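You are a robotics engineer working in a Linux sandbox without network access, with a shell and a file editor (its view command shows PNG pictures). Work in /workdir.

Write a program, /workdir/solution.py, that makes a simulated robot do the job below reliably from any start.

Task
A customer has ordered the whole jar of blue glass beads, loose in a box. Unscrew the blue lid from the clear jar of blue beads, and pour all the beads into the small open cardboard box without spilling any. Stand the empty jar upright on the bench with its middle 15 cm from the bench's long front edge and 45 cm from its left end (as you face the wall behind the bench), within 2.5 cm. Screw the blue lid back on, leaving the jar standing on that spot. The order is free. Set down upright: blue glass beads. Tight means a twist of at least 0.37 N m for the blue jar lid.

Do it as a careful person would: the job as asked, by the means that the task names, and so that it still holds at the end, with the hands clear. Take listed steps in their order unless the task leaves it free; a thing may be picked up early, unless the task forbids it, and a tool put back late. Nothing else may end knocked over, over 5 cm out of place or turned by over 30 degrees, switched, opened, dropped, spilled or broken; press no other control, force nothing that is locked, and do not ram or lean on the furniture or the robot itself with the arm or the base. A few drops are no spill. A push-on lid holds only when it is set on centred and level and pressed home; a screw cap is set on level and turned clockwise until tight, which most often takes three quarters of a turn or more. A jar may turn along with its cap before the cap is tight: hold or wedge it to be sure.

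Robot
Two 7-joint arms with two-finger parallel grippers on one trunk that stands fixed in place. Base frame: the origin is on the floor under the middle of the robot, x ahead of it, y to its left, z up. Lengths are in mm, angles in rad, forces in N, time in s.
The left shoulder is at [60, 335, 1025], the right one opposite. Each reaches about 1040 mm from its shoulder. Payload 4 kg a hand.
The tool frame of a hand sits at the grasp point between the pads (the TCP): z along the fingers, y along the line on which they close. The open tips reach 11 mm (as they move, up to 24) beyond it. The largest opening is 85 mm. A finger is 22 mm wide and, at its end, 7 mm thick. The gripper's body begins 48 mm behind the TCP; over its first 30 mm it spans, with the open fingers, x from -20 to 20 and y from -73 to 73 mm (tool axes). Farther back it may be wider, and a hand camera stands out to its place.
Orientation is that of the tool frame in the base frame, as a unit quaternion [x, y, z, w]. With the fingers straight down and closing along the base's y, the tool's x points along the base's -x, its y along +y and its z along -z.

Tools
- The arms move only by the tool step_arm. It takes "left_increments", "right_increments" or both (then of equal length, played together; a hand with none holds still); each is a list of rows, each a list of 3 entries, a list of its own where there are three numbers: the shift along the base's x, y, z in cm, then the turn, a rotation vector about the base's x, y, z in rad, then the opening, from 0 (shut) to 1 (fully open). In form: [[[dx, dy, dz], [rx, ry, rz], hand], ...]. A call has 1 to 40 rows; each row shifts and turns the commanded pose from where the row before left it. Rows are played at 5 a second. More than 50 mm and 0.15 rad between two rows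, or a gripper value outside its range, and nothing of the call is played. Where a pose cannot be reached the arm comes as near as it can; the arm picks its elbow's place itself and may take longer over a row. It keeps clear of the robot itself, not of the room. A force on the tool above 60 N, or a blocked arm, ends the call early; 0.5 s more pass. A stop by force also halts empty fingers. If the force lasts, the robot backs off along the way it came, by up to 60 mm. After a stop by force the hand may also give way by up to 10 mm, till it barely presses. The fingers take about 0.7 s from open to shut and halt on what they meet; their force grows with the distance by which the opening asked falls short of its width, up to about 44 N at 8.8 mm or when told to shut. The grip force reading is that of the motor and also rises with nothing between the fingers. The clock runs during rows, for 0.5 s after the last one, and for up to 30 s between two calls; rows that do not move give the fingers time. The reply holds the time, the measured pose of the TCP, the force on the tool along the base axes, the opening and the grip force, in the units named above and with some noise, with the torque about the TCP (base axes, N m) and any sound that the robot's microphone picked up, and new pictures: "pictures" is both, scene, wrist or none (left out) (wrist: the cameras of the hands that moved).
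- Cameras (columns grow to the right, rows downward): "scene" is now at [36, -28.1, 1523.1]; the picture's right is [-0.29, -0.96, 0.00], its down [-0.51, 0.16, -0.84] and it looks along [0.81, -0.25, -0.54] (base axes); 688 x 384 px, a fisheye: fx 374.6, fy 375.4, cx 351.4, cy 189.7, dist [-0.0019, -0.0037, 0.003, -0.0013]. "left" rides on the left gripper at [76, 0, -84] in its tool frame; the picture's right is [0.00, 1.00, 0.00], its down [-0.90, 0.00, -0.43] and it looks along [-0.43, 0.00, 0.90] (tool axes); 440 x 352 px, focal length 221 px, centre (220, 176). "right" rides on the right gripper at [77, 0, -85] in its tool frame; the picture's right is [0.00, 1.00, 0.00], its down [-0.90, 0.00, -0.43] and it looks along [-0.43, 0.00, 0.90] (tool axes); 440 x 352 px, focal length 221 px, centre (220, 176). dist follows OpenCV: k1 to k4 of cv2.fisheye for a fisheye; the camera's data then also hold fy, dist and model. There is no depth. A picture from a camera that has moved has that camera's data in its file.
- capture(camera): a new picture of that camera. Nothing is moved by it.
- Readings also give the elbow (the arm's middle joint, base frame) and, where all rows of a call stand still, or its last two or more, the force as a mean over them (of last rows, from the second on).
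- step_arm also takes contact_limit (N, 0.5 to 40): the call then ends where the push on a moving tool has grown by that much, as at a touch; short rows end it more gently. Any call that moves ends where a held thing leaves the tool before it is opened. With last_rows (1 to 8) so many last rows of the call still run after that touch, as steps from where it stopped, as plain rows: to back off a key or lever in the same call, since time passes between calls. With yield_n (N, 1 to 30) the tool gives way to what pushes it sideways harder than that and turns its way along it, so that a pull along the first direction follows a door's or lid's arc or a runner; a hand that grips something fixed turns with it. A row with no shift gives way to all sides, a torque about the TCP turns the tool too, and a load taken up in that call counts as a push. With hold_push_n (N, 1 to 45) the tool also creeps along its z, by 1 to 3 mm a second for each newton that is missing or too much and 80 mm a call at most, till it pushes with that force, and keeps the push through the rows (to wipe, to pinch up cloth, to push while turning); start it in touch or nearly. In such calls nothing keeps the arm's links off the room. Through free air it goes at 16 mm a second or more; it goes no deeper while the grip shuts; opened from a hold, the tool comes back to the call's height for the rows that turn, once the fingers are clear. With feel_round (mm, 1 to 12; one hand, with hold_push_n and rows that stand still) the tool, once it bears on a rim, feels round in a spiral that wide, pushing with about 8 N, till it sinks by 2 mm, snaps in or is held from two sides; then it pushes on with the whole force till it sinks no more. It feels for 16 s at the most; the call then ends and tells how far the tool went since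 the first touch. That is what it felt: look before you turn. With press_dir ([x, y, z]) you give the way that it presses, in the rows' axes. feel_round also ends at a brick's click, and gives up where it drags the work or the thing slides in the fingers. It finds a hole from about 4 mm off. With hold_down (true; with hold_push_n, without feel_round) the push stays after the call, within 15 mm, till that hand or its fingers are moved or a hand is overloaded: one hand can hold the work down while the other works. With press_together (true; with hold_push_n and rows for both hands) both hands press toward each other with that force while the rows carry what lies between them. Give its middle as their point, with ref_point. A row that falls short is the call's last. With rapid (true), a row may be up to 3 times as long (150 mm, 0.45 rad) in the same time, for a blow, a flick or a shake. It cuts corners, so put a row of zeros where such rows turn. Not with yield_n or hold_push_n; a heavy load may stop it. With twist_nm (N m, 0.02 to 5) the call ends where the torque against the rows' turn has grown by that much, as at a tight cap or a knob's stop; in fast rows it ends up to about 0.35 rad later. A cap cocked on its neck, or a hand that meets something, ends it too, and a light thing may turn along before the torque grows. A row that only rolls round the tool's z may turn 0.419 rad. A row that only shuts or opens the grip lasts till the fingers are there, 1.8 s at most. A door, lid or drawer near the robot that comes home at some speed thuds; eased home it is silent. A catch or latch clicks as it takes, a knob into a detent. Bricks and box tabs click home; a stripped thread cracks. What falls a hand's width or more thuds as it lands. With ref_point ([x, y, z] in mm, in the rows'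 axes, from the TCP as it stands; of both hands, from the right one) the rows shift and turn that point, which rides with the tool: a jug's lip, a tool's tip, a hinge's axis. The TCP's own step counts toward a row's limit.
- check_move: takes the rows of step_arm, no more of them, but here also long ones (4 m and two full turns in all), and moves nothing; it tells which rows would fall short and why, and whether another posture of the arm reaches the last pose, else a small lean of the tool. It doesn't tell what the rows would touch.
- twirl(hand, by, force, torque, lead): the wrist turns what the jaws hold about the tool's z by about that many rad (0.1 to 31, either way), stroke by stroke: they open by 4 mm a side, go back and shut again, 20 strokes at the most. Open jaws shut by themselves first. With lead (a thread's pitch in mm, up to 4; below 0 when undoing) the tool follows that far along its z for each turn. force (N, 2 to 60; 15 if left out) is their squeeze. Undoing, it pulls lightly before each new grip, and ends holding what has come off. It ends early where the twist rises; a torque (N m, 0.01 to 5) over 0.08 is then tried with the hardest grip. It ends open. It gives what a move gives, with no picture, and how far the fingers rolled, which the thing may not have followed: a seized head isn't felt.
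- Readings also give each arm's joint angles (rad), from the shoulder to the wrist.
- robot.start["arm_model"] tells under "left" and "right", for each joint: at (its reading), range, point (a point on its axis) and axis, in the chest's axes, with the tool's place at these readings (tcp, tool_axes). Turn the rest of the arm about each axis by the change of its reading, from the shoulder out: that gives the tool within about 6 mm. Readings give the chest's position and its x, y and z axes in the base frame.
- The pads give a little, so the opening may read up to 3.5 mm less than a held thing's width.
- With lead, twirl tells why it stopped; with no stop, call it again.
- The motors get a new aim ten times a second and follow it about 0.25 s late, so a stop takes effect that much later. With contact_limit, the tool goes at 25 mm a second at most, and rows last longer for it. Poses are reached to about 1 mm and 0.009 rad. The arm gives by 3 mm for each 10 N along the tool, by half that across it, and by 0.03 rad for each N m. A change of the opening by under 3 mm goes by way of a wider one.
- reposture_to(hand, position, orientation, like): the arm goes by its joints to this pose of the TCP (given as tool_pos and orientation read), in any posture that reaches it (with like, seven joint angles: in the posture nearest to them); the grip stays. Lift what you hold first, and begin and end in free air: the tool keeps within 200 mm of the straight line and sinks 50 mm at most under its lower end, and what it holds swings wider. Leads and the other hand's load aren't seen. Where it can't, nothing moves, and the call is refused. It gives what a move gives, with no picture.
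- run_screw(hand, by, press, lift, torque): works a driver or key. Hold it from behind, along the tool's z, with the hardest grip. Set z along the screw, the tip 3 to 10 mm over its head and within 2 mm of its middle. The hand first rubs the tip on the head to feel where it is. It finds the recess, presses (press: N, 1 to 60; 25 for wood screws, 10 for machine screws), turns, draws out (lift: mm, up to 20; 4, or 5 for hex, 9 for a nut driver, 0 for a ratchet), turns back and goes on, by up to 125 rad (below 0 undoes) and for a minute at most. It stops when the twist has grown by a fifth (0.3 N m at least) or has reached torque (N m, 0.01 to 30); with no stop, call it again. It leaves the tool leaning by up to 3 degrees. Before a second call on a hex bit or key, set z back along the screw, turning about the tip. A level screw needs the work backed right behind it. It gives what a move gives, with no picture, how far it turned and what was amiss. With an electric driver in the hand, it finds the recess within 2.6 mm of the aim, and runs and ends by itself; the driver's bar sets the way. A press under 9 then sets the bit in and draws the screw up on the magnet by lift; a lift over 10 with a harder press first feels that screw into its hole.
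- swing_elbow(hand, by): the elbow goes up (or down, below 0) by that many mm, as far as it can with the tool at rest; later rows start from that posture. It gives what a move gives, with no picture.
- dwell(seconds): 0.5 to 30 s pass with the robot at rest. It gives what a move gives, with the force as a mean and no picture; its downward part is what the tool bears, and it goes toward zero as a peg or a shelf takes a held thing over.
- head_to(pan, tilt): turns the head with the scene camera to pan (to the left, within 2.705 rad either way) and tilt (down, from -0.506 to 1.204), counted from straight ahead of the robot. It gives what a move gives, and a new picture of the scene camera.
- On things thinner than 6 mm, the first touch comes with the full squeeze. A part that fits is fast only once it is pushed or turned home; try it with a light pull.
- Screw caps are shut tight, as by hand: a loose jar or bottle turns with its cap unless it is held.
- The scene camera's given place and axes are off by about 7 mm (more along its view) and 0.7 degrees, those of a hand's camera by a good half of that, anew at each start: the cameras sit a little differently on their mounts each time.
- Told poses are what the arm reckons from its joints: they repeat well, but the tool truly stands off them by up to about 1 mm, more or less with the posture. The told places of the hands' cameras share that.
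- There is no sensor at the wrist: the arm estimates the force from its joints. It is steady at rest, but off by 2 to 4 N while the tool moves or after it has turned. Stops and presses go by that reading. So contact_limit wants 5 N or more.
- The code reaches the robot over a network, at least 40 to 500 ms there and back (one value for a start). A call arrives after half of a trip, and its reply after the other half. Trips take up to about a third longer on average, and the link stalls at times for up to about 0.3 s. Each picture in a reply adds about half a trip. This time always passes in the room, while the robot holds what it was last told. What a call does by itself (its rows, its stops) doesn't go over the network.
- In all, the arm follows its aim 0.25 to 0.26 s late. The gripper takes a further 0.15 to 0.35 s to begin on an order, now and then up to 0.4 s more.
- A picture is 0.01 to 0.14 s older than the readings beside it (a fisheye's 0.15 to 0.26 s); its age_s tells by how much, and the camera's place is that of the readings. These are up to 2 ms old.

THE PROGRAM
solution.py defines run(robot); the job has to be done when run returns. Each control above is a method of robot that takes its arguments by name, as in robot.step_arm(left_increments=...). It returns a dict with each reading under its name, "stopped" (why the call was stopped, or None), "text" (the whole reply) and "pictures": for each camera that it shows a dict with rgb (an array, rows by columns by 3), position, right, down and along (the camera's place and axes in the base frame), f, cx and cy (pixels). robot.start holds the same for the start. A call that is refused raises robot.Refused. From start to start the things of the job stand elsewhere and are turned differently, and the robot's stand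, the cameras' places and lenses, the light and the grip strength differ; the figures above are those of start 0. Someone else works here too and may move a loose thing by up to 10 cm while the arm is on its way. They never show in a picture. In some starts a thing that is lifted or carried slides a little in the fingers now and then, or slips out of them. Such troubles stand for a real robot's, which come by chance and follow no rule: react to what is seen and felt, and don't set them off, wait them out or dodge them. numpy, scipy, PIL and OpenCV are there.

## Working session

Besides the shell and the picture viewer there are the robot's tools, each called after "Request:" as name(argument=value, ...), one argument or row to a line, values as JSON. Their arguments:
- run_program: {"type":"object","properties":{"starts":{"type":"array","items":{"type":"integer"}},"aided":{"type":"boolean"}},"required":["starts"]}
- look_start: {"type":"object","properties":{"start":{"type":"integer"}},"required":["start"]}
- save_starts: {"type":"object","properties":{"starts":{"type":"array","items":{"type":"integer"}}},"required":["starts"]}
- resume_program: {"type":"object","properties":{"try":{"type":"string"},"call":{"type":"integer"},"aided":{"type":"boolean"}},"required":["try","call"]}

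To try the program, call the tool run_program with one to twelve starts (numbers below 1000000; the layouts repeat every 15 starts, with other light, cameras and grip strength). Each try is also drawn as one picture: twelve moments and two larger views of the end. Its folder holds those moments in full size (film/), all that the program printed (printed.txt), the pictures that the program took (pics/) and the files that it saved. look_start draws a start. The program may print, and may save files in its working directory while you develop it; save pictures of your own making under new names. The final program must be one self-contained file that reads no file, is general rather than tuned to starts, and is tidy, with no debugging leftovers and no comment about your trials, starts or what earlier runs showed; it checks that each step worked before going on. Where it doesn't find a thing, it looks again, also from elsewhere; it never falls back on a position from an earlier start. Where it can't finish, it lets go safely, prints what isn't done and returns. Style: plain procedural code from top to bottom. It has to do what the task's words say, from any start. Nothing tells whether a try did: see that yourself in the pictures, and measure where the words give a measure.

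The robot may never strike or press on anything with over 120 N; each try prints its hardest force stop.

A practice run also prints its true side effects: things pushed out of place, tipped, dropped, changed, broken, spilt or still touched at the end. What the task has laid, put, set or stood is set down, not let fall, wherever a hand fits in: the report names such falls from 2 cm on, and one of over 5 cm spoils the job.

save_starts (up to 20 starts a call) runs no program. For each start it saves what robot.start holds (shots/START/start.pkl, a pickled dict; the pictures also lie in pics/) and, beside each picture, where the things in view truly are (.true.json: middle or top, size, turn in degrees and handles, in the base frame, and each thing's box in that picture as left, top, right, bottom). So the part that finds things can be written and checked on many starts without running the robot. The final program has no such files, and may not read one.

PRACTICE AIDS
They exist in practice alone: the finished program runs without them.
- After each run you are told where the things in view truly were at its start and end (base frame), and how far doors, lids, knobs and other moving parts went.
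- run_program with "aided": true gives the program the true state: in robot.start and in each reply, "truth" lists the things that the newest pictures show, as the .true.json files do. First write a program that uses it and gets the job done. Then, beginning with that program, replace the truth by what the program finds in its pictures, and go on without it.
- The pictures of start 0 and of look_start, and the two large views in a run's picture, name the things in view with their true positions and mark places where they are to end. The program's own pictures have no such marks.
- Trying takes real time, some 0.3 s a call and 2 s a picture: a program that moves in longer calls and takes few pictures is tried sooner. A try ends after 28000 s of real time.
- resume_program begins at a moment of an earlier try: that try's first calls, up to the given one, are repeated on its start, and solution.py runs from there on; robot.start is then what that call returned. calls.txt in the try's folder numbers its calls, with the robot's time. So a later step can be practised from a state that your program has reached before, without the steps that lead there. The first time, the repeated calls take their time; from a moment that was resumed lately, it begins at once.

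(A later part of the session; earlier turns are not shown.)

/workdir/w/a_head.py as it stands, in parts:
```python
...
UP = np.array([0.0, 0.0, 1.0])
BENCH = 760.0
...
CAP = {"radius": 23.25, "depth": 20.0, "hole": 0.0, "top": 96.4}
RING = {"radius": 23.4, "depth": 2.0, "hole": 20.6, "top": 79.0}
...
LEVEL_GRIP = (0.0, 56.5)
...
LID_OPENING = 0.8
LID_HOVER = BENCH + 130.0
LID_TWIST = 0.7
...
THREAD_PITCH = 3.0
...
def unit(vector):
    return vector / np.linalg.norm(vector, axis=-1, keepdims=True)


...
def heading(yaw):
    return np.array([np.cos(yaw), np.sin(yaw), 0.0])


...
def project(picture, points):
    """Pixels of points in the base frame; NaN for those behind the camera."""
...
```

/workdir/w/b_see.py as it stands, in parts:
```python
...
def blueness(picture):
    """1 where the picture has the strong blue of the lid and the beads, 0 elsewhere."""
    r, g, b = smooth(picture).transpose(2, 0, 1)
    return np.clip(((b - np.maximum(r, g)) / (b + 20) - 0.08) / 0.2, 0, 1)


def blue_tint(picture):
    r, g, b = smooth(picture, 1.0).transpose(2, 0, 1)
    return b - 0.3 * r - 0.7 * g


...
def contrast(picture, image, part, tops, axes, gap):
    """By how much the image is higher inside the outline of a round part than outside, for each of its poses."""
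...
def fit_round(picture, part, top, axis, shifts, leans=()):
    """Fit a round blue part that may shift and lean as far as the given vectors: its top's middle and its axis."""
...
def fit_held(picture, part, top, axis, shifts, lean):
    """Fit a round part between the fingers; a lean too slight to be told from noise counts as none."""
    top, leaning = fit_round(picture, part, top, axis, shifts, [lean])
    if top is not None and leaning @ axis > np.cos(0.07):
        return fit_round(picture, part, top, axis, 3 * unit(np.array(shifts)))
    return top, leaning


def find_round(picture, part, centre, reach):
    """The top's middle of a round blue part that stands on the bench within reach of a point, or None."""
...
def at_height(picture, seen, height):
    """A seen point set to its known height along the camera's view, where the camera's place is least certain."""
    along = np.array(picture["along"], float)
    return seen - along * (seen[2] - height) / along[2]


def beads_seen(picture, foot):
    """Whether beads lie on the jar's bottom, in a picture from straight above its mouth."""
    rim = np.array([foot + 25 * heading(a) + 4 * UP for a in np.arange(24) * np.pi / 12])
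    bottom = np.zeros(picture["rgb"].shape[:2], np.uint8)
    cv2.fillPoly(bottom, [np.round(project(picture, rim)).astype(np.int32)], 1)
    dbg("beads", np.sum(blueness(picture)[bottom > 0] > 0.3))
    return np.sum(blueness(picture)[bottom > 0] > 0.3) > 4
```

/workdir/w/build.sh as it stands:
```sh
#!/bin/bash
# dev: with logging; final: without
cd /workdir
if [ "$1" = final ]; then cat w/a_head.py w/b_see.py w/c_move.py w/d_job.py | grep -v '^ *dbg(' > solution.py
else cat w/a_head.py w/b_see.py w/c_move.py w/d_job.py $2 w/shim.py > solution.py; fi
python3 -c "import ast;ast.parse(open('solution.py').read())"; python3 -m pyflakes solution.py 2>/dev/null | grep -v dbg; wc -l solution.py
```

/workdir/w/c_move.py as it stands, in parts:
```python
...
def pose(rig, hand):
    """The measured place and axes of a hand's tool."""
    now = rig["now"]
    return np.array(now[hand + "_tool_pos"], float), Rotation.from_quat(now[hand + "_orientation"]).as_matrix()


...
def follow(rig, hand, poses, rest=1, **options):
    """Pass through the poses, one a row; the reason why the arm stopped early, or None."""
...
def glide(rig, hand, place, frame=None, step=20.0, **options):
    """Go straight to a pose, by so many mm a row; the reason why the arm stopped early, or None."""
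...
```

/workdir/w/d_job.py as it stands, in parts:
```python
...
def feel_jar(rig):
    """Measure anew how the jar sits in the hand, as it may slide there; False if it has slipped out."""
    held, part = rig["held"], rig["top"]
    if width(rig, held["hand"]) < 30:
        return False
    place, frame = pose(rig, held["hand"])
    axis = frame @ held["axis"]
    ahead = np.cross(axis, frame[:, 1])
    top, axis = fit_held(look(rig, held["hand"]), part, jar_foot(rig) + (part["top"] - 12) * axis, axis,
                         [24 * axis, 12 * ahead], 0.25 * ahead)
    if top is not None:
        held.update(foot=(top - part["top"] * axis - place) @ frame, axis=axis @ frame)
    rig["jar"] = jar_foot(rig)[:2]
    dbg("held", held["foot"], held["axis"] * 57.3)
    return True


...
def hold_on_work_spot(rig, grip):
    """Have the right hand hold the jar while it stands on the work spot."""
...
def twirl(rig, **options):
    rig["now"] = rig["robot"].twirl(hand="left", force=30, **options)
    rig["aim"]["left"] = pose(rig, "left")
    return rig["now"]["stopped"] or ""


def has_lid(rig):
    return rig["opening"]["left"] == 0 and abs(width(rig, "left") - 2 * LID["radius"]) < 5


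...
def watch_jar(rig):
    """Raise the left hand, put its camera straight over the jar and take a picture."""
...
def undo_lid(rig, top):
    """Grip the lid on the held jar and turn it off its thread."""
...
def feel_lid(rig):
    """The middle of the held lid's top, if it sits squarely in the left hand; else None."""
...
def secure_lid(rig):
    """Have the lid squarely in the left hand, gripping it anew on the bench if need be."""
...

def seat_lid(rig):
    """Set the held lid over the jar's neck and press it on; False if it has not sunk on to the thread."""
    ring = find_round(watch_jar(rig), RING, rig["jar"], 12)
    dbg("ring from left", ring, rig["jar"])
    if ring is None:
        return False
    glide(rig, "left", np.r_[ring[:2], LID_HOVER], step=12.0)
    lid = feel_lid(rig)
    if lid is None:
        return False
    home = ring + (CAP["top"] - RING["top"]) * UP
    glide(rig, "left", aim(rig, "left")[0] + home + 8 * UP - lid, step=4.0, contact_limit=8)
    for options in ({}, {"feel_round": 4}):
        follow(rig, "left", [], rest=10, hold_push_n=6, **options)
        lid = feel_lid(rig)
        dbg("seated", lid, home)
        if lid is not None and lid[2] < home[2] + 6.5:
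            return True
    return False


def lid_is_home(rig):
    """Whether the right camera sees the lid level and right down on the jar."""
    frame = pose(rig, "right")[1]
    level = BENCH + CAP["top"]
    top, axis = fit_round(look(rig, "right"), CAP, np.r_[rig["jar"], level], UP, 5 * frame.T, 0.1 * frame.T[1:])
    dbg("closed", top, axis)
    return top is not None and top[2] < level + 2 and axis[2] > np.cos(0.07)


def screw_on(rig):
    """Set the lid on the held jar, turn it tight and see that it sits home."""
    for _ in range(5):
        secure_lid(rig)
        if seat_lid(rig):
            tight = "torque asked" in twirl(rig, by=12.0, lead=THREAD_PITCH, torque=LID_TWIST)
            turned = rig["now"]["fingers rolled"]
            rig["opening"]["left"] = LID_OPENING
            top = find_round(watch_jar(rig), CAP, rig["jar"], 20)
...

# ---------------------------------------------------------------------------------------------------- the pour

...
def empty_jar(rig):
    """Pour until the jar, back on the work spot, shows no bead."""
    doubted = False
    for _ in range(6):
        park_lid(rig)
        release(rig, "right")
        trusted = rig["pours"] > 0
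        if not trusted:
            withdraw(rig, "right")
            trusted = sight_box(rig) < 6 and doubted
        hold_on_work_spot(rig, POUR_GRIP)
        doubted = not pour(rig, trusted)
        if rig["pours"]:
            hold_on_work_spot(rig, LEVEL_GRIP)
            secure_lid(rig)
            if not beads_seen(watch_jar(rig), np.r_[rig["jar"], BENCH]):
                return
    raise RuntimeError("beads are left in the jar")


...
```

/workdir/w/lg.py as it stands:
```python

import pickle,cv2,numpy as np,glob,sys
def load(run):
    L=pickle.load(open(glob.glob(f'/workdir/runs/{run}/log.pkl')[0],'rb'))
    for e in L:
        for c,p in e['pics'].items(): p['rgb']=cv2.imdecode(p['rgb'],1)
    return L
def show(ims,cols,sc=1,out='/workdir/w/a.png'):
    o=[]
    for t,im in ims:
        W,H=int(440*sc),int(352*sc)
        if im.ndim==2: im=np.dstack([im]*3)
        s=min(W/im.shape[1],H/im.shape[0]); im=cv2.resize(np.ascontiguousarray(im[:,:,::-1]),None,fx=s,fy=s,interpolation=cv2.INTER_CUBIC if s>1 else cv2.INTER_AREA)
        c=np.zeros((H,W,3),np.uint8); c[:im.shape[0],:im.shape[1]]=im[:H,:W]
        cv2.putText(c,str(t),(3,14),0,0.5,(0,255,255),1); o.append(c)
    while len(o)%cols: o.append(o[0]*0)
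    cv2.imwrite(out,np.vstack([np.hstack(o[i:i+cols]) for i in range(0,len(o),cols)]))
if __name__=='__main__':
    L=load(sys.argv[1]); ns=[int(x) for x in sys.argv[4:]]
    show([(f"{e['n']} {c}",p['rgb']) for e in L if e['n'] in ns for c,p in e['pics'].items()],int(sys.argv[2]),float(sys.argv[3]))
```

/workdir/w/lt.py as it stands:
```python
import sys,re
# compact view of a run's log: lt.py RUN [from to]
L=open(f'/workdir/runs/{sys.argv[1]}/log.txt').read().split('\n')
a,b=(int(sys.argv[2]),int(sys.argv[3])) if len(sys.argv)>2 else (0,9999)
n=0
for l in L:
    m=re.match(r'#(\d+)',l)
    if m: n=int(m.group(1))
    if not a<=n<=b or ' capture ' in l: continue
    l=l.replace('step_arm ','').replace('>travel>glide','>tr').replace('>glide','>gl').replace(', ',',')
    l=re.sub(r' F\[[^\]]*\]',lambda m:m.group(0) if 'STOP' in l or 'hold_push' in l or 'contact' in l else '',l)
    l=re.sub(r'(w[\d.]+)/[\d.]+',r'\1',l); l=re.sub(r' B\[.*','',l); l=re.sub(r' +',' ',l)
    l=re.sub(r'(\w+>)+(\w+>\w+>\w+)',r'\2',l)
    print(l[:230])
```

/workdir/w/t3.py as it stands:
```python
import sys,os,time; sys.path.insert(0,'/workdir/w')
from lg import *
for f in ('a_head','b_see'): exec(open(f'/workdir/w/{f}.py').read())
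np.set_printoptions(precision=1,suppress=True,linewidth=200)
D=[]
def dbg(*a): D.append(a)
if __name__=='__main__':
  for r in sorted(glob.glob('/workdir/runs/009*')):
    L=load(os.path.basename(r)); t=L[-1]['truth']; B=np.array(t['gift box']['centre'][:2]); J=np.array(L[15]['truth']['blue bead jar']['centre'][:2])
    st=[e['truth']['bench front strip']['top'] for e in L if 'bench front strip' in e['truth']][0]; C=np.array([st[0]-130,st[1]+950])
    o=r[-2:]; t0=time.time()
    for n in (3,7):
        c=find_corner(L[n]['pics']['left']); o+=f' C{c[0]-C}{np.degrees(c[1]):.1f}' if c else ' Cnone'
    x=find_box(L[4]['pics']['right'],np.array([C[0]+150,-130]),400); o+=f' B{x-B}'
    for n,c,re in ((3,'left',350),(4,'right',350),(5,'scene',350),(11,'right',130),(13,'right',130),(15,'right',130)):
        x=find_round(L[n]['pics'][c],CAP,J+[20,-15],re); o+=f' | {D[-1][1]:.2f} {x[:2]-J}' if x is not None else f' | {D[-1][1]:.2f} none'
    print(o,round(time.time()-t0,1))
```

```bash
cd /workdir/w; python3 - <<'E'
import re
def sub(f,a,b):
    s=open(f).read(); assert s.count(a)==1,(f,a,s.count(a)); open(f,'w').write(s.replace(a,b))
sub('b_see.py','''    """Fit a round part between the fingers; a lean too slight to be told from noise counts as none."""
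    top, leaning = fit_round(picture, part, top, axis, shifts, [lean])
    if top is not None and leaning @ axis > np.cos(0.07):
        return fit_round(picture, part, top, axis, 3 * unit(np.array(shifts)))
    return top, leaning
''','''    """Fit a round part between the fingers; it counts as leaning only where that fits clearly better."""
    straight, leaning = (fit_round(picture, part, top, axis, shifts, leans) for leans in ((), [lean]))
    if straight[0] is None or leaning[0] is None:
        return leaning if straight[0] is None else straight
    scores = contrast(picture, blue_tint(picture), part, *map(np.array, zip(straight, leaning)), 1.2)
    return leaning if scores[1] > 1.12 * scores[0] and leaning[1] @ axis < np.cos(0.07) else straight
''')
sub('b_see.py','''    """A seen point set to its known height along the camera's view, where the camera's place is least certain."""
    along = np.array(picture["along"], float)
    return seen - along * (seen[2] - height) / along[2]
''','''    """A seen point set to its known height; in a steep view along that view, where it is least certain."""
    way = np.array(picture["along"], float) if picture["along"][2] < -0.7 else UP
    return seen - way * (seen[2] - height) / way[2]
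''')
sub('b_see.py','''def beads_seen(picture, foot):
    """Whether beads lie on the jar's bottom, in a picture from straight above its mouth."""
    rim = np.array([foot + 25 * heading(a) + 4 * UP for a in np.arange(24) * np.pi / 12])
    bottom = np.zeros(picture["rgb"].shape[:2], np.uint8)
    cv2.fillPoly(bottom, [np.round(project(picture, rim)).astype(np.int32)], 1)
    dbg("beads", np.sum(blueness(picture)[bottom > 0] > 0.3))
    return np.sum(blueness(picture)[bottom > 0] > 0.3) > 4
''','''def beads_seen(picture, ring):
    """Whether beads lie in the jar, in a picture from straight above the ring on its neck."""
    rim = np.array([ring + (RING["hole"] - 3) * heading(a) for a in np.arange(24) * np.pi / 12])
    mouth = np.zeros(picture["rgb"].shape[:2], np.uint8)
    cv2.fillPoly(mouth, [np.round(project(picture, rim)).astype(np.int32)], 1)
    dbg("beads", np.sum(blueness(picture)[mouth > 0] > 0.3))
    return np.sum(blueness(picture)[mouth > 0] > 0.3) > 4
''')
sub('d_job.py','''        if top is not None:
            undo_lid(rig, top)
        if find_round(watch_jar(rig), RING, rig["jar"], 12) is not None:
''','''        if top is not None:
            rig.setdefault("shut height", top[2])
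            undo_lid(rig, top)
        if find_round(watch_jar(rig), RING, rig["jar"], 20) is not None:
''')
a=open('d_job.py').read()
i=a.index('def seat_lid'); j=a.index('# ---------------------------------------------------------------------------------------------------- the pour')
a=a[:i]+'''def seat_lid(rig):
    """Set the held lid over the jar's neck and press it on; False if it has not sunk on to the thread."""
    ring, lid = find_round(watch_jar(rig), RING, rig["jar"], 20), feel_lid(rig)
    dbg("ring from left", ring, rig["jar"])
    if ring is None or lid is None:
        return False
    home = ring + (CAP["top"] - RING["top"]) * UP + pose(rig, "left")[0] - lid
    glide(rig, "left", np.r_[home[:2], LID_HOVER], step=12.0)
    glide(rig, "left", home + 8 * UP, step=4.0, contact_limit=8)
    for options in ({}, {"feel_round": 4}):
        follow(rig, "left", [], rest=10, hold_push_n=6, **options)
        dbg("seated", pose(rig, "left")[0] - home)
        if has_lid(rig) and pose(rig, "left")[0][2] < home[2] + 6.5:
            return True
    return False


def screw_on(rig):
    """Set the lid on the held jar, turn it tight and see that it sits as low as it did at first."""
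    for _ in range(5):
        secure_lid(rig)
        if seat_lid(rig):
            tight = "torque asked" in twirl(rig, by=12.0, lead=THREAD_PITCH, torque=LID_TWIST)
            turned = rig["now"]["fingers rolled"]
            rig["opening"]["left"] = LID_OPENING
            top = find_round(watch_jar(rig), CAP, rig["jar"], 20)
            dbg("closed", top, rig["shut height"])
            if tight and turned > 2.5 and top is not None and top[2] < rig["shut height"] + 2:
                rig["top"] = CAP
                return
            if top is not None:
                undo_lid(rig, top)
        watch_jar(rig)
        hold_on_work_spot(rig, LEVEL_GRIP)
    raise RuntimeError("the lid did not go on tight")


'''+a[j:]
open('d_job.py','w').write(a)
sub('d_job.py','''            if not beads_seen(watch_jar(rig), np.r_[rig["jar"], BENCH]):
                return
''','''            picture = watch_jar(rig)
            ring = find_round(picture, RING, rig["jar"], 20)
            if ring is not None and not beads_seen(picture, ring):
                return
''')
E
cat > t6.py <<'E'
from t3 import *
for r in sorted(glob.glob('/workdir/runs/01[01]*')):
    L=load(os.path.basename(r)); o=[]
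    for e in L:
        if e['name']=='capture' and e['where'].endswith('watch_jar>look'):
            p=dict(e['pics']['left']); p['position']=np.array(p['position'],float); J=np.array(e['truth']['blue bead jar']['centre'])
            x=find_round(p,RING,J[:2]+[5,-4],20)
            if x is not None: beads_seen(p,x); o.append(f"{e['n']}:R{x[2]:.1f} b{D[-1][1]}")
            else:
                x=find_round(p,CAP,J[:2]+[5,-4],20); o.append(f"{e['n']}:C{x[2]:.1f}" if x is not None else 'none')
    print(r[-2:],' '.join(o))
E
python3 t6.py
```

```text
30 133:R830.3 b0 137:R830.2 b0 157:R831.9 b0 177:R833.4 b0 197:R835.1 b0 217:R837.3 b0
34 120:R842.7 b0 124:R842.8 b0 144:R843.9 b0 164:R844.2 b0 184:R845.0 b0 204:R846.4 b0
31 56:C864.0 64:R847.8 b3346 124:R846.2 b0 127:R846.3 b0 138:R846.4 b0 146:R846.3 b0 157:R846.1 b0 165:R846.1 b0 176:R846.6 b0 184:R846.4 b0 194:R846.8 b0 202:R846.0 b0 213:R846.3 b0
32 55:C862.0 63:R844.6 b3048 123:R843.9 b0 126:R844.0 b0 137:R844.2 b0 145:R844.2 b0 156:R844.5 b0 164:R844.5 b0 175:R844.3 b0 183:R844.5 b0 194:R844.2 b0 202:R844.3 b0 213:R844.3 b0
33 71:C849.9 79:R832.5 b2831 144:R832.3 b0 200:R832.3 b0 255:R832.0 b0 307:R832.5 b0 363:R832.2 b0
35 55:C858.9 63:R841.5 b3206 127:R840.5 b0 130:R840.5 b0 140:R840.4 b0 148:R840.4 b0 158:R840.0 b0 166:R840.2 b0 176:R840.6 b0 184:R840.3 b0 194:R840.4 b0 202:R840.5 b0 213:R841.0 b0
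40 55:C857.0 63:R839.5 b3138 119:R838.7 b0 122:R838.9 b0 133:R839.1 b0 141:R839.0 b0 152:R838.9 b0 160:R839.0 b0 170:R838.9 b0 178:R838.8 b0 189:R838.7 b0 197:R838.7 b0 208:R838.9 b0
43 56:C860.4 64:R843.1 b3438 132:R841.9 b0 153:R842.0 b0 164:R842.4 b0 172:R842.0 b0 182:R842.0 b0 190:R842.0 b0 201:R842.2 b0 209:R842.1 b0 219:R842.0 b0 227:R842.2 b0 238:R842.2 b0
```

```bash
cd /workdir; w/build.sh dev
```

```text
969 solution.py
```

Request:
run_program(
  starts=[36,37,38,39,41,42,44,48],
  aided=true,
)

```text
start 36: the program ran to its end; ended at 342 s after 171 calls; force stops 0; side effects: none; picture: runs/012_start36/film.png
truly, at the start (base frame, mm): blue bead jar middle [719.0, 147.0, 806.0], turned -36.0 degrees; gift box middle [762.0, -266.0, 775.0], turned 8.0 degrees; bench front strip top [780.0, -300.0, 760.0], turned -90.0 degrees; blue jar lid middle [719.0, 147.0, 849.0], turned -36.0 degrees
truly, at the end (base frame, mm): blue bead jar middle [801.0, 204.0, 806.0], turned -39.0 degrees; gift box middle [762.0, -266.0, 775.0], turned 8.0 degrees; bench front strip top [780.0, -300.0, 760.0], turned -90.0 degrees; blue jar lid middle [801.0, 204.0, 849.0], turned 65.0 degrees
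truly, parts that move: spinner bowl turns from 0 (shut) to 360 (open) degrees: -0 at the start, -0 to -0 on the way, -0 at the end; findings box lid turns from 0 (shut) to 150 (open) degrees: 150 at the start, 150 to 150 on the way, 150 at the end; cleaner start button slides from 0 (shut) to 2 (open) mm: -0 at the start, -0 to -0 on the way, -0 at the end; cleaner lid turns from 0 (shut) to 105 (open) degrees: -0 at the start, -0 to -0 on the way, -0 at the end
Done: the jar is poured out into the box, closed and on its spot.

start 37: the program ran to its end; ended at 384 s after 206 calls; force stops 0; side effects: none; picture: runs/012_start37/film.png
truly, at the start (base frame, mm): blue bead jar middle [826.0, 228.0, 806.0], turned 85.0 degrees; gift box middle [835.0, -169.0, 775.0], turned -144.0 degrees; bench front strip top [830.0, -300.0, 760.0], turned -90.0 degrees
truly, at the end (base frame, mm): blue bead jar middle [850.0, 196.0, 806.0], turned 75.0 degrees; gift box middle [835.0, -169.0, 775.0], turned -144.0 degrees; bench front strip top [830.0, -300.0, 760.0], turned -90.0 degrees; blue jar lid middle [850.0, 196.0, 849.0], turned 167.0 degrees
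truly, parts that move: spinner bowl turns from 0 (shut) to 360 (open) degrees: -0 at the start, -0 to -0 on the way, -0 at the end; findings box lid turns from 0 (shut) to 150 (open) degrees: 150 at the start, 150 to 150 on the way, 150 at the end; cleaner start button slides from 0 (shut) to 2 (open) mm: -0 at the start, -0 to -0 on the way, -0 at the end; cleaner lid turns from 0 (shut) to 105 (open) degrees: -0 at the start, -0 to -0 on the way, -0 at the end
Done: the jar is poured out into the box, closed and on its spot.

start 38: the program ran to its end; ended at 351 s after 169 calls; force stops 0; side effects: none; picture: runs/012_start38/film.png
truly, at the start (base frame, mm): blue bead jar middle [734.0, 77.0, 806.0], turned 52.0 degrees; gift box middle [751.0, -148.0, 775.0], turned -163.0 degrees; bench front strip top [780.0, -350.0, 760.0], turned -90.0 degrees; blue jar lid middle [734.0, 77.0, 849.0], turned 52.0 degrees
truly, at the end (base frame, mm): blue bead jar middle [802.0, 148.0, 806.0], turned 48.0 degrees; gift box middle [751.0, -148.0, 775.0], turned -163.0 degrees; bench front strip top [780.0, -350.0, 760.0], turned -90.0 degrees; blue jar lid middle [802.0, 148.0, 849.0], turned 140.0 degrees
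truly, parts that move: spinner bowl turns from 0 (shut) to 360 (open) degrees: -0 at the start, -0 to -0 on the way, -0 at the end; findings box lid turns from 0 (shut) to 150 (open) degrees: 150 at the start, 150 to 150 on the way, 150 at the end; cleaner start button slides from 0 (shut) to 2 (open) mm: -0 at the start, -0 to -0 on the way, -0 at the end; cleaner lid turns from 0 (shut) to 105 (open) degrees: -0 at the start, -0 to -0 on the way, -0 at the end
Done: the jar is poured out into the box, closed and on its spot.

start 39: the program ran to its end; ended at 324 s after 169 calls; force stops 0; side effects: none; picture: runs/012_start39/film.png
truly, at the start (base frame, mm): blue bead jar middle [697.0, 94.0, 806.0], turned 173.0 degrees; gift box middle [727.0, -96.0, 775.0], turned -113.0 degrees; bench front strip top [730.0, -400.0, 760.0], turned -90.0 degrees; blue jar lid middle [697.0, 94.0, 849.0], turned 173.0 degrees
truly, at the end (base frame, mm): blue bead jar middle [750.0, 96.0, 806.0], turned 164.0 degrees; gift box middle [727.0, -96.0, 775.0], turned -113.0 degrees; bench front strip top [730.0, -400.0, 760.0], turned -90.0 degrees; blue jar lid middle [750.0, 96.0, 849.0], turned 75.0 degrees
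truly, parts that move: cleaner start button slides from 0 (shut) to 2 (open) mm: -0 at the start, -0 to -0 on the way, -0 at the end; spinner bowl turns from 0 (shut) to 360 (open) degrees: -0 at the start, -0 to -0 on the way, -0 at the end; findings box lid turns from 0 (shut) to 150 (open) degrees: 150 at the start, 150 to 150 on the way, 150 at the end; cleaner lid turns from 0 (shut) to 105 (open) degrees: -0 at the start, -0 to -0 on the way, -0 at the end
Done: the jar is poured out into the box, closed and on its spot.

start 41: the program ran to its end; ended at 352 s after 167 calls; force stops 0; side effects: none; picture: runs/012_start41/film.png
truly, at the start (base frame, mm): blue bead jar middle [767.0, 124.0, 806.0], turned -150.0 degrees; gift box middle [702.0, -136.0, 775.0], turned 110.0 degrees; bench front strip top [730.0, -300.0, 760.0], turned -90.0 degrees
truly, at the end (base frame, mm): blue bead jar middle [755.0, 199.0, 806.0], turned -160.0 degrees; gift box middle [702.0, -136.0, 775.0], turned 110.0 degrees; bench front strip top [730.0, -300.0, 760.0], turned -90.0 degrees; blue jar lid middle [755.0, 199.0, 849.0], turned 119.0 degrees
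truly, parts that move: spinner bowl turns from 0 (shut) to 360 (open) degrees: -0 at the start, -0 to -0 on the way, -0 at the end; findings box lid turns from 0 (shut) to 150 (open) degrees: 150 at the start, 150 to 150 on the way, 150 at the end; cleaner start button slides from 0 (shut) to 2 (open) mm: -0 at the start, -0 to -0 on the way, -0 at the end; cleaner lid turns from 0 (shut) to 105 (open) degrees: -0 at the start, -0 to -0 on the way, -0 at the end
Done: the jar is poured out into the box, closed and on its spot.

start 42: the program ran to its end; ended at 336 s after 174 calls; force stops 0; side effects: none; picture: runs/012_start42/film.png
truly, at the start (base frame, mm): blue bead jar middle [881.0, 130.0, 806.0], turned -120.0 degrees; gift box middle [771.0, -219.0, 775.0], turned 131.0 degrees; bench front strip top [830.0, -400.0, 760.0], turned -90.0 degrees
truly, at the end (base frame, mm): blue bead jar middle [850.0, 97.0, 806.0], turned -137.0 degrees; gift box middle [771.0, -219.0, 775.0], turned 131.0 degrees; bench front strip top [830.0, -400.0, 760.0], turned -90.0 degrees
truly, parts that move: spinner bowl turns from 0 (shut) to 360 (open) degrees: -0 at the start, -0 to -0 on the way, -0 at the end; findings box lid turns from 0 (shut) to 150 (open) degrees: 150 at the start, 150 to 150 on the way, 150 at the end; cleaner start button slides from 0 (shut) to 2 (open) mm: -0 at the start, -0 to -0 on the way, -0 at the end; cleaner lid turns from 0 (shut) to 105 (open) degrees: -0 at the start, -0 to -0 on the way, -0 at the end
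Done: the jar is poured out into the box, closed and on its spot.

start 44: the program ran to its end; ended at 363 s after 170 calls; force stops 0; side effects: none; picture: runs/012_start44/film.png
truly, at the start (base frame, mm): blue bead jar middle [871.0, 45.0, 806.0], turned 40.0 degrees; gift box middle [789.0, -122.0, 775.0], turned 10.0 degrees; bench front strip top [830.0, -350.0, 760.0], turned -90.0 degrees
truly, at the end (base frame, mm): blue bead jar middle [847.0, 147.0, 806.0], turned 47.0 degrees; gift box middle [789.0, -122.0, 775.0], turned 10.0 degrees; bench front strip top [830.0, -350.0, 760.0], turned -90.0 degrees; blue jar lid middle [847.0, 147.0, 849.0], turned -43.0 degrees
truly, parts that move: findings box lid turns from 0 (shut) to 150 (open) degrees: 150 at the start, 150 to 150 on the way, 150 at the end; spinner bowl turns from 0 (shut) to 360 (open) degrees: -0 at the start, -0 to -0 on the way, -0 at the end; cleaner lid turns from 0 (shut) to 105 (open) degrees: -0 at the start, -0 to -0 on the way, -0 at the end; cleaner start button slides from 0 (shut) to 2 (open) mm: -0 at the start, -0 to -0 on the way, -0 at the end
Done: the jar is poured out into the box, closed and on its spot.

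start 48: the program ran to its end; ended at 392 s after 213 calls; force stops 0; side effects: none; picture: runs/012_start48/film.png
truly, at the start (base frame, mm): blue bead jar middle [767.0, 12.0, 806.0], turned -12.0 degrees; gift box middle [787.0, -217.0, 775.0], turned -121.0 degrees; bench front strip top [730.0, -400.0, 760.0], turned -90.0 degrees; blue jar lid middle [767.0, 12.0, 849.0], turned -12.0 degrees
truly, at the end (base frame, mm): blue bead jar middle [748.0, 96.0, 806.0], turned -15.0 degrees; gift box middle [787.0, -217.0, 775.0], turned -121.0 degrees; bench front strip top [730.0, -400.0, 760.0], turned -90.0 degrees; blue jar lid middle [748.0, 96.0, 849.0], turned -95.0 degrees
truly, parts that move: spinner bowl turns from 0 (shut) to 360 (open) degrees: -0 at the start, -0 to -0 on the way, -0 at the end; findings box lid turns from 0 (shut) to 150 (open) degrees: 150 at the start, 150 to 150 on the way, 150 at the end; cleaner start button slides from 0 (shut) to 2 (open) mm: -0 at the start, -0 to -0 on the way, -0 at the end; cleaner lid turns from 0 (shut) to 105 (open) degrees: -0 at the start, -0 to -0 on the way, -0 at the end
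Done: the jar is poured out into the box, closed and on its spot.
```

View /workdir/runs/012_start37/film.png

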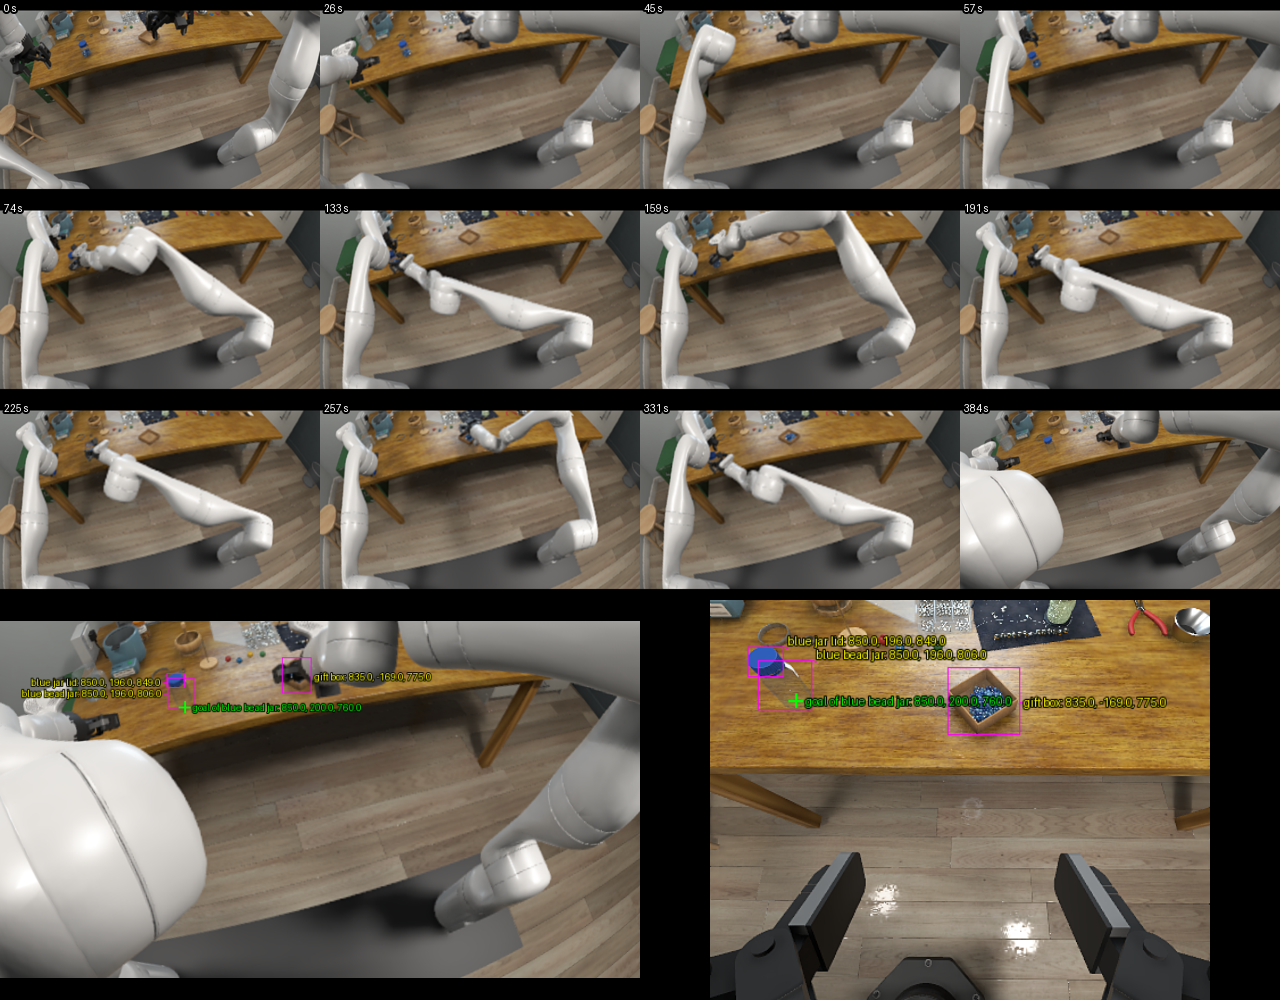

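```bash
cd /workdir; for s in 36 37 38 39 41 42 44 48; do echo "== $s"; grep -E 'twirl|seated|closed|beads|bench|box ' runs/012_start$s/log.txt | sed -E 's/ (J|L|B)\[.*//; s/^#([0-9]+) [0-9.]+ twirl [a-z_>]+/#\1 twirl/; s/F\[[^]]*\]//; s/ +/ /g' | grep -v step_arm | grep -v capture| cut -c1-170; done
```

```text
== 36
 bench [648.3 654.28] -0.01
 box 0.46731988 [ 755.26 -269.24]
#59 twirl force=30 by=-12.0 lead=-3.0 | l [740.1, 290.5, 873.4] w47.2/47.0 STOP it has come off its thread and is still held ; fingers rolled: -7.697 ; strokes: 4
 box 0.5113161 [ 759.22 -268.68]
 box 0.49227822 [ 760.92 -266.42]
 beads 0
 seated [-0.04 -0.69 1.9 ]
#136 twirl force=30 by=12.0 lead=3.0 torque=0.7 | l [749.3, 290.4, 863.1] w68.8/0.0 STOP the twist at the wrist rose to the torque asked for ; fingers rolled: 4.677 ; str
 closed [749.59 290.03 857.28] 857.16
 bench [652.89 653.78] 0.0
== 37
 bench [687.35 647.65] -0.01
 box 0.5491588 [ 838.74 -174.43]
#57 twirl force=30 by=-12.0 lead=-3.0 | l [755.3, 290.6, 875.6] w46.8/45.9 STOP it has come off its thread and is still held ; fingers rolled: -7.697 ; strokes: 4
 box 0.66377413 [ 834.93 -171.29]
 box 0.66548145 [ 836.37 -171.19]
 box 0.51166004 [ 835.03 -170.66]
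 beads 0
 seated [0.29 0.87 1.68]
#169 twirl force=30 by=12.0 lead=3.0 torque=0.7 | l [753.3, 290.0, 863.6] w68.8/0.1 STOP the twist at the wrist rose to the torque asked for ; fingers rolled: 4.677 ; str
 closed [752.47 290.39 857.3 ] 857.47
 bench [700.64 646.63] 0.0
== 38
 bench [640.61 597.85] -0.01
 box 0.5584261 [ 751.2 -149.16]
#59 twirl force=30 by=-12.0 lead=-3.0 | l [740.3, 292.0, 873.5] w46.8/42.5 STOP it has come off its thread and is still held ; fingers rolled: -7.697 ; strokes: 4
 box 0.6548047 [ 749.68 -146.73]
 box 0.52210546 [ 751.73 -149.52]
 beads 0
 seated [-0.29 0.42 11. ]
 seated [ 0.61 -1.48 2.8 ]
#132 twirl force=30 by=12.0 lead=3.0 torque=0.7 | l [742.0, 289.6, 865.5] w69.5/0.0 STOP the twist at the wrist rose to the torque asked for ; fingers rolled: 4.677 ; str
 closed [740.51 290.51 857.26] 856.97
 bench [649.05 598.04] 0.0
== 39
 bench [594.1 548.3] 0.0
 box 0.57674044 [ 721.77 -100.2 ]
#60 twirl force=30 by=-12.0 lead=-3.0 | l [693.3, 292.4, 873.2] w46.7/39.0 STOP it has come off its thread and is still held ; fingers rolled: -7.522 ; strokes: 4
 box 0.6772268 [725.16 -95.08]
 box 0.49579465 [727.42 -96.85]
 beads 0
 seated [-0.05 -0.07 2.54]
#132 twirl force=30 by=12.0 lead=3.0 torque=0.7 | l [696.8, 287.9, 865.0] w69.7/0.0 STOP the twist at the wrist rose to the torque asked for ; fingers rolled: 4.817 ; str
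 closed [694.64 289.31 855.81] 855.88
 bench [598.44 544.88] 0.0
== 41
 bench [596.6 647. ] 0.0
 box 0.61999595 [ 703.22 -133.07]
#59 twirl force=30 by=-12.0 lead=-3.0 | l [697.8, 287.6, 874.0] w46.8/50.1 STOP it has come off its thread and is still held ; fingers rolled: -7.522 ; strokes: 4
 box 0.63604736 [ 702.44 -136.79]
 box 0.5027904 [ 702.87 -136.66]
 beads 0
 seated [ 0.74 -0.15 9.09]
 seated [-0.56 1.35 0.79]
#132 twirl force=30 by=12.0 lead=3.0 torque=0.7 | l [695.1, 289.0, 863.1] w68.4/0.0 STOP the twist at the wrist rose to the torque asked for ; fingers rolled: 4.73 ; stro
 closed [694.4 289.67 857.78] 857.46
 bench [601.46 646.97] 0.01
== 42
 bench [689.01 552.53] -0.01
 box 0.5957511 [ 770.95 -216.99]
#59 twirl force=30 by=-12.0 lead=-3.0 | l [752.2, 289.8, 873.9] w47.2/47.0 STOP it has come off its thread and is still held ; fingers rolled: -7.348 ; strokes: 4
 box 0.6819673 [ 770.13 -220.33]
 box 0.4902869 [ 771.66 -219.05]
 beads 0
 seated [-0.43 -0.23 2.83]
#137 twirl force=30 by=12.0 lead=3.0 torque=0.7 | l [752.2, 291.0, 864.6] w69.9/0.0 STOP the twist at the wrist rose to the torque asked for ; fingers rolled: 4.747 ; str
 closed [750.85 291.74 856.78] 856.4
 bench [700.78 548.19] 0.0
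== 44
 bench [678.9 597.7] 0.0
 box 0.5757946 [ 790.19 -125.39]
#61 twirl force=30 by=-12.0 lead=-3.0 | l [760.1, 289.5, 872.4] w47.2/42.4 STOP it has come off its thread and is still held ; fingers rolled: -7.173 ; strokes: 4
 box 0.64253724 [ 787.53 -122.66]
 box 0.5165051 [ 791.78 -121.84]
 beads 0
 seated [-0.18 0.05 2.68]
#133 twirl force=30 by=12.0 lead=3.0 torque=0.7 | l [751.3, 289.3, 863.8] w69.6/0.0 STOP the twist at the wrist rose to the torque asked for ; fingers rolled: 4.747 ; str
 closed [751.35 289.88 857.16] 857.32
 bench [693.85 596.14] 0.01
== 48
 bench [597.16 546.14] -0.01
 box 0.60194373 [ 785.51 -219.9 ]
#61 twirl force=30 by=-12.0 lead=-3.0 | l [691.4, 290.6, 874.0] w46.3/36.5 STOP it has come off its thread and is still held ; fingers rolled: -7.697 ; strokes: 4
 box 0.66679406 [ 786.9 -217.5]
 box 0.66399586 [ 787.96 -218.11]
 box 0.50570893 [ 789.3 -219.78]
 beads 0
 seated [ 0.56 0.44 -2.74]
#176 twirl force=30 by=12.0 lead=3.0 torque=0.7 | l [691.7, 287.6, 854.8] w68.9/0.1 STOP the twist at the wrist rose to the torque asked for ; fingers rolled: 4.224 ; str
 closed [690.67 286.91 857.12] 856.96
 bench [602.55 546.48] -0.01
```

```bash
cd /workdir; python3 w/lt.py 012_start37 78 122 | grep -v '^ fit' | cut -c1-190
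```

```text
 jar [756.76 291.74] [756.02 290.75]
#79 166.8 hold_on_work_spot>grip_jar>tr | r [754.7,289.8,804.6] w85.2 J[756,291,806]/88/0 L[739,451,779]/89/0
#80 168.7 hold_on_work_spot>grip_jar>set_fingers | r [754.6,289.8,804.6] w53.6 J[756,291,806]/87/0 L[739,451,779]/89/0
 trim right [-1.7 -0.36 9.29]
#82 170.5 pour>carry>gl | r [753.8,289.2,819.0] w53.6 J[755,291,821]/87/0 L[740,451,779]/89/0
 held [-43.3 0.09 10.92] [ 56.37 -0.07 -10.26]
#84 173.9 pour>carry>gl | r [772.6,174.5,846.4] w45.2 J[783,182,807]/82/1 L[739,451,780]/89/0
 held [-82.8 0.14 27.47] [56.6 -0.07 -8.9 ]
#86 177.1 pour>carry>gl | r [780.4,55.4,882.9] w40.4 J[793,62,837]/73/1 L[740,451,779]/89/0
 held [-87.13 0.14 27.95] [56.6 -0.07 -8.9 ]
#88 180.0 pour>carry>gl | r [797.9,-56.5,889.2] w40.4 J[812,-51,843]/66/2 L[740,451,779]/89/0
 held [-87.23 0.14 27.99] [56.6 -0.07 -8.9 ]
 held [-87.35 0.14 28.05] [56.6 -0.07 -8.9 ]
#91 182.1 pour>carry>gl | r [797.9,-56.3,889.0] w40.4 J[812,-51,843]/66/2 L[740,451,779]/89/0
 held [-87.2 0.14 28.03] [56.6 -0.07 -8.9 ]
#93 185.0 pour>carry>gl | r [779.0,55.4,889.0] w40.4 J[792,62,843]/74/2 L[740,451,779]/89/0
 held [-87.05 0.14 27.86] [56.6 -0.07 -8.9 ]
#95 188.0 pour>carry>gl | r [760.5,168.8,888.9] w40.4 J[773,177,843]/81/2 L[739,451,779]/89/0
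 held [-87.33 0.14 27.39] [56.6 -0.07 -8.9 ]
#97 190.9 pour>carry>gl | r [742.7,281.5,863.8] w40.4 J[754,291,818]/87/2 L[740,451,779]/89/0
 held [-87.2 0.14 27.51] [56.6 -0.07 -8.9 ]
#99 192.9 pour>set_down>gl contact_limit=10 | r [743.0,282.0,852.9] F[1.3,0.7,4.8] w40.4 J[754,292,807]/87/2 L[739,451,779]/89/0
 held [-86.97 0.14 27.45] [56.6 -0.07 -8.9 ]
#101 194.5 pour>set_down>gl contact_limit=10 | r [743.3,281.6,852.9] F[-1.1,0.0,4.1] w40.4 J[754,292,807]/87/2 L[739,451,780]/89/0
 held [-87.25 0.14 27.71] [56.6 -0.07 -8.9 ]
#103 196.1 pour>set_down>gl contact_limit=10 | r [743.9,282.4,852.7] F[0.6,-2.1,7.1] w40.4 J[755,292,807]/87/1 L[739,451,780]/89/0
 held [-87.88 0.15 28.25] [56.6 -0.07 -8.9 ]
#105 199.2 set_down>release>set_fingers | r [743.9,282.5,852.7] w85.2 J[756,293,806]/87/0 L[740,451,779]/89/0
#106 200.9 empty_jar>withdraw>tr | r [710.1,252.4,834.5] w85.2 J[756,293,806]/87/0 L[740,451,779]/89/0
#107 201.9 empty_jar>withdraw>tr | r [711.1,252.8,843.8] w85.2 J[756,293,806]/87/0 L[739,451,779]/89/0
#108 203.7 empty_jar>withdraw>tr | r [682.0,226.9,897.3] w85.2 J[756,293,806]/87/0 L[740,451,779]/89/0
#109 207.3 empty_jar>sight_box>tr | r [705.6,-198.7,970.1] w85.2 J[756,293,806]/87/0 L[740,451,779]/89/0
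 box 0.66548145 [ 836.37 -171.19]
#111 211.2 hold_on_work_spot>grip_jar>tr | r [682.0,226.8,895.4] w85.2 J[756,293,806]/87/0 L[739,451,779]/89/0
 jar [756.6 292.65] [754.99 292.44]
#113 213.5 hold_on_work_spot>grip_jar>tr | r [712.4,253.3,838.4] w85.2 J[756,293,806]/87/0 L[739,451,779]/89/0
 jar [756.47 293.52] [756.6 292.65]
#115 215.4 hold_on_work_spot>grip_jar>tr | r [735.0,273.8,821.3] w85.2 J[756,293,806]/87/0 L[740,451,779]/89/0
 jar [756.16 293.33] [756.47 293.52]
#117 217.4 hold_on_work_spot>grip_jar>tr | r [754.7,293.0,803.5] w85.2 J[756,293,806]/87/0 L[739,451,779]/89/0
 jar [755.93 293.39] [756.16 293.33]
#119 220.2 hold_on_work_spot>grip_jar>set_fingers | r [755.0,293.0,804.3] w53.6 J[756,293,807]/88/0 L[739,451,779]/89/0
 trim right [-2.05 -0.03 9.36]
#121 222.1 pour>carry>gl | r [753.6,293.1,818.3] w53.6 J[754,294,820]/88/0 L[740,451,779]/89/0
 held [-43.36 0.3 9.52] [ 56.3 -0.21 -10.64]
```

```bash
cd /workdir; python3 w/lt.py 012_start48 82 122 | grep -v '^ fit' | cut -c1-190; echo; python3 w/lt.py 012_start48 160 178 | cut -c1-190
```

```text
 jar [692.46 291.25] [692.11 290.99]
#83 174.1 hold_on_work_spot>grip_jar>set_fingers | r [691.1,290.0,804.7] w55.2 J[692,292,806]/9/0 L[680,450,787]/-168/1
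 trim right [ 3.78 -1.46 2.14]
#85 176.0 pour>carry>gl | r [690.8,290.1,819.3] w55.2 J[691,291,821]/9/0 L[680,450,787]/-168/1
 held [-43.74 0.11 9.49] [56.45 -0.08 -9.85]
#87 179.3 pour>carry>gl | r [709.7,193.2,843.9] w46.3 J[713,196,810]/-1/1 L[680,450,787]/-168/1
 held [-78.56 0.16 18.61] [56.45 -0.08 -9.85]
#89 182.3 pour>carry>gl | r [726.4,94.9,880.6] w46.3 J[730,97,846]/-7/1 L[680,450,787]/-168/1
 held [-78.58 0.16 18.5 ] [56.45 -0.08 -9.85]
#91 185.0 pour>carry>gl | r [744.9,-1.5,880.6] w46.3 J[749,1,846]/-14/0 L[680,450,787]/-168/1
 held [-78.88 0.16 18.79] [56.45 -0.08 -9.85]
#93 187.8 pour>carry>gl | r [764.7,-98.0,880.6] w46.3 J[769,-96,846]/-22/1 L[680,450,787]/-168/1
 held [-79.02 0.16 17.64] [56.45 -0.08 -9.85]
 held [-78.76 0.16 17.57] [56.45 -0.08 -9.85]
#96 189.7 pour>carry>gl | r [764.4,-97.5,879.7] w46.3 J[768,-96,845]/-22/0 L[680,450,787]/-168/1
 held [-78.34 0.16 18.48] [56.45 -0.08 -9.85]
#98 192.5 pour>carry>gl | r [745.4,-1.6,879.9] w46.3 J[749,0,846]/-14/1 L[680,450,787]/-168/1
 held [-78.66 0.16 18.28] [56.45 -0.08 -9.85]
#100 195.1 pour>carry>gl | r [727.6,95.2,880.4] w46.3 J[731,98,846]/-7/1 L[680,450,787]/-168/1
 held [-78.71 0.16 17.98] [56.45 -0.08 -9.85]
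#102 198.1 pour>carry>gl | r [709.3,191.4,879.7] w46.3 J[712,194,845]/-1/1 L[680,450,787]/-168/1
 held [-78.62 0.16 18.35] [56.45 -0.08 -9.85]
#104 200.8 pour>carry>gl | r [691.2,287.7,854.8] w46.3 J[694,291,821]/4/1 L[680,450,787]/-168/1
 held [-78.51 0.16 17.86] [56.45 -0.08 -9.85]
#106 202.8 pour>set_down>gl contact_limit=10 | r [691.7,289.2,840.5] F[0.1,0.5,-0.5] w46.3 J[695,292,807]/4/1 L[680,450,787]/-168/1
 held [-78.43 0.16 18.11] [56.45 -0.08 -9.85]
#108 205.3 set_down>release>set_fingers | r [691.5,289.0,839.7] w85.2 J[695,292,806]/4/0 L[680,450,787]/-168/1
#109 206.9 empty_jar>withdraw>tr | r [653.8,252.1,844.0] w85.2 J[695,292,806]/4/0 L[680,450,787]/-168/1
#110 208.4 empty_jar>withdraw>tr | r [625.7,224.2,896.3] w85.2 J[695,292,806]/4/0 L[680,450,787]/-168/1
#111 212.1 empty_jar>sight_box>tr | r [655.7,-238.4,970.1] w85.2 J[695,292,806]/4/0 L[680,450,787]/-168/1
 box 0.66399586 [ 787.96 -218.11]
#113 216.2 hold_on_work_spot>grip_jar>tr | r [625.1,224.8,895.8] w85.2 J[695,292,806]/4/0 L[680,450,787]/-168/1
 jar [695.67 292.16] [695.37 292.78]
#115 218.5 hold_on_work_spot>grip_jar>tr | r [653.2,251.7,838.4] w85.2 J[695,292,806]/4/0 L[680,450,787]/-168/1
 jar [695.8 292.27] [695.67 292.16]
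#117 220.4 hold_on_work_spot>grip_jar>tr | r [674.7,272.2,821.3] w85.2 J[695,292,806]/4/0 L[680,450,787]/-168/1
 jar [695.65 292.26] [695.8 292.27]
#119 222.4 hold_on_work_spot>grip_jar>tr | r [695.1,291.8,804.2] w85.2 J[695,292,806]/4/0 L[680,450,787]/-168/1
 jar [695.66 292.22] [695.65 292.26]
#121 224.7 hold_on_work_spot>grip_jar>set_fingers | r [694.9,291.8,804.2] w54.5 J[695,292,806]/4/0 L[680,450,787]/-168/1
 trim right [ 3.94 -1.74 2.11]

#160 290.6 hold_on_work_spot>grip_jar>tr | r [693.9,288.2,816.6] w85.2 J[692,287,806]/0/0 L[680,450,787]/-168/1
 fit 0.9991478 [691.69 286.99 839.08] [ 0. 0. 57.3]
 jar [691.69 286.99] [694.24 289.22]
#162 292.0 hold_on_work_spot>grip_jar>tr | r [690.9,286.7,816.4] w85.2 J[692,287,806]/0/0 L[680,450,787]/-168/1
#163 294.3 hold_on_work_spot>grip_jar>set_fingers | r [691.1,286.7,816.7] w53.5 J[691,287,807]/0/0 L[680,450,787]/-168/1
 fit 0.98724765 [691.7 287.34 839.19] [ 0. 0. 57.3]
 trim right [ 3.75 -1.71 2.11]
 fit 0.9366487 [680.17 450. 793.6 ] [-0.24 -0.08 57.3 ]
 fit 0.94534606 [680.2 450.01 794.03] [-0.24 1.4 57.28]
 lid [ 0. -0.66 2.5 ] [ -0. -0. -57.3]
#166 297.6 watch_jar>left_to_height>gl | l [679.5,450.1,890.4] w46.3 J[691,287,807]/0/0 L[680,450,881]/-168/1
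#167 299.6 empty_jar>watch_jar>gl | l [691.8,363.9,890.4] w46.3 J[691,287,807]/0/0 L[692,364,881]/-168/1
 fit 0.9987079 [690.88 287.47 839.49] [ 0. 0. 57.3]
 beads 0
 fit 0.9189388 [692.28 364.38 887.62] [-0.08 -0.08 57.3 ]
 fit 0.9299574 [692.25 364.3 888.14] [-0.08 1.21 57.29]
 lid [-0.47 -0.48 2.79] [ 0. 0. -57.3]
#170 301.4 seat_lid>watch_jar>gl | l [691.8,364.0,890.5] w46.3 J[691,287,807]/0/0 L[692,364,881]/-168/1
 fit 0.998668 [690.85 287.29 839.62] [ 0. 0. 57.3]
 fit 0.91643107 [692.3 364.42 887.68] [-0.08 -0.08 57.3 ]
 fit 0.92757064 [692.28 364.36 888.21] [-0.08 1.27 57.29]
 lid [-0.42 -0.5 2.82] [ 0. 0. -57.3]
 ring from left [690.85 287.29 839.62] [691.73 287.32]
#173 304.4 screw_on>seat_lid>gl | l [691.0,287.4,889.7] w46.3 J[691,287,806]/0/0 L[691,288,885]/-168/2
#174 306.5 screw_on>seat_lid>gl contact_limit=8 | l [691.2,287.6,868.3] F[-0.1,-0.2,-0.8] w46.3 J[691,287,806]/0/0 L[691,288,863]/-168/2
#175 309.1 screw_on>seat_lid hold_push_n=6 | l [691.4,287.3,857.1] F[-2.0,-2.5,5.7] w46.3 J[692,287,806]/0/0 L[691,287,852]/-168/0
 seated [ 0.56 0.44 -2.74]
#176 339.0 twirl screw_on>twirl force=30 by=12.0 lead=3.0 torque=0.7 | l [691.7,287.6,854.8] F[1.0,-1.8,-1.7] w68.9 STOP the twist at the wrist rose to the torque asked for ; fingers rolled:
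#177 340.5 watch_jar>left_to_height>gl | l [692.0,287.5,890.2] w68.9 J[691,287,807]/-1/0 L[691,287,849]/-80/0
#178 342.6 screw_on>watch_jar>gl | l [692.0,363.0,889.7] w68.9 J[691,287,807]/-1/0 L[691,287,849]/-80/0
```

```bash
cd /workdir; grep -n twirl runs/012_start39/calls.txt | cut -c1-150; cat > w/x_tight.py <<'E'


def run(robot):
    r = robot.start
    def show(tag, r):
        tr = {x['name']: x for x in r.get('truth', [])}
        print(tag, r['left_moment'], r['right_moment'], r['left_grip_width'], round(r['left_joint angles'][6], 3), r.get('stopped'),
              [(tr[k]['yaw'], tr[k]['centre'][2]) for k in ('blue jar lid', 'blue bead jar') if k in tr])
    show('start', r)
    z = [0, 0, 0]
    r = robot.step_arm(left_increments=[[z, z, 0.0]] * 5); show('shut', r)
    for i in range(16):
        r = robot.step_arm(left_increments=[[z, [0, 0, 0.01], 0.0]] + [[z, z, 0.0]] * 3); show(i, r)
E
cat w/x_tight.py > solution.py
```

```text
60:60 124.9 s twirl
132:132 274.2 s twirl
```

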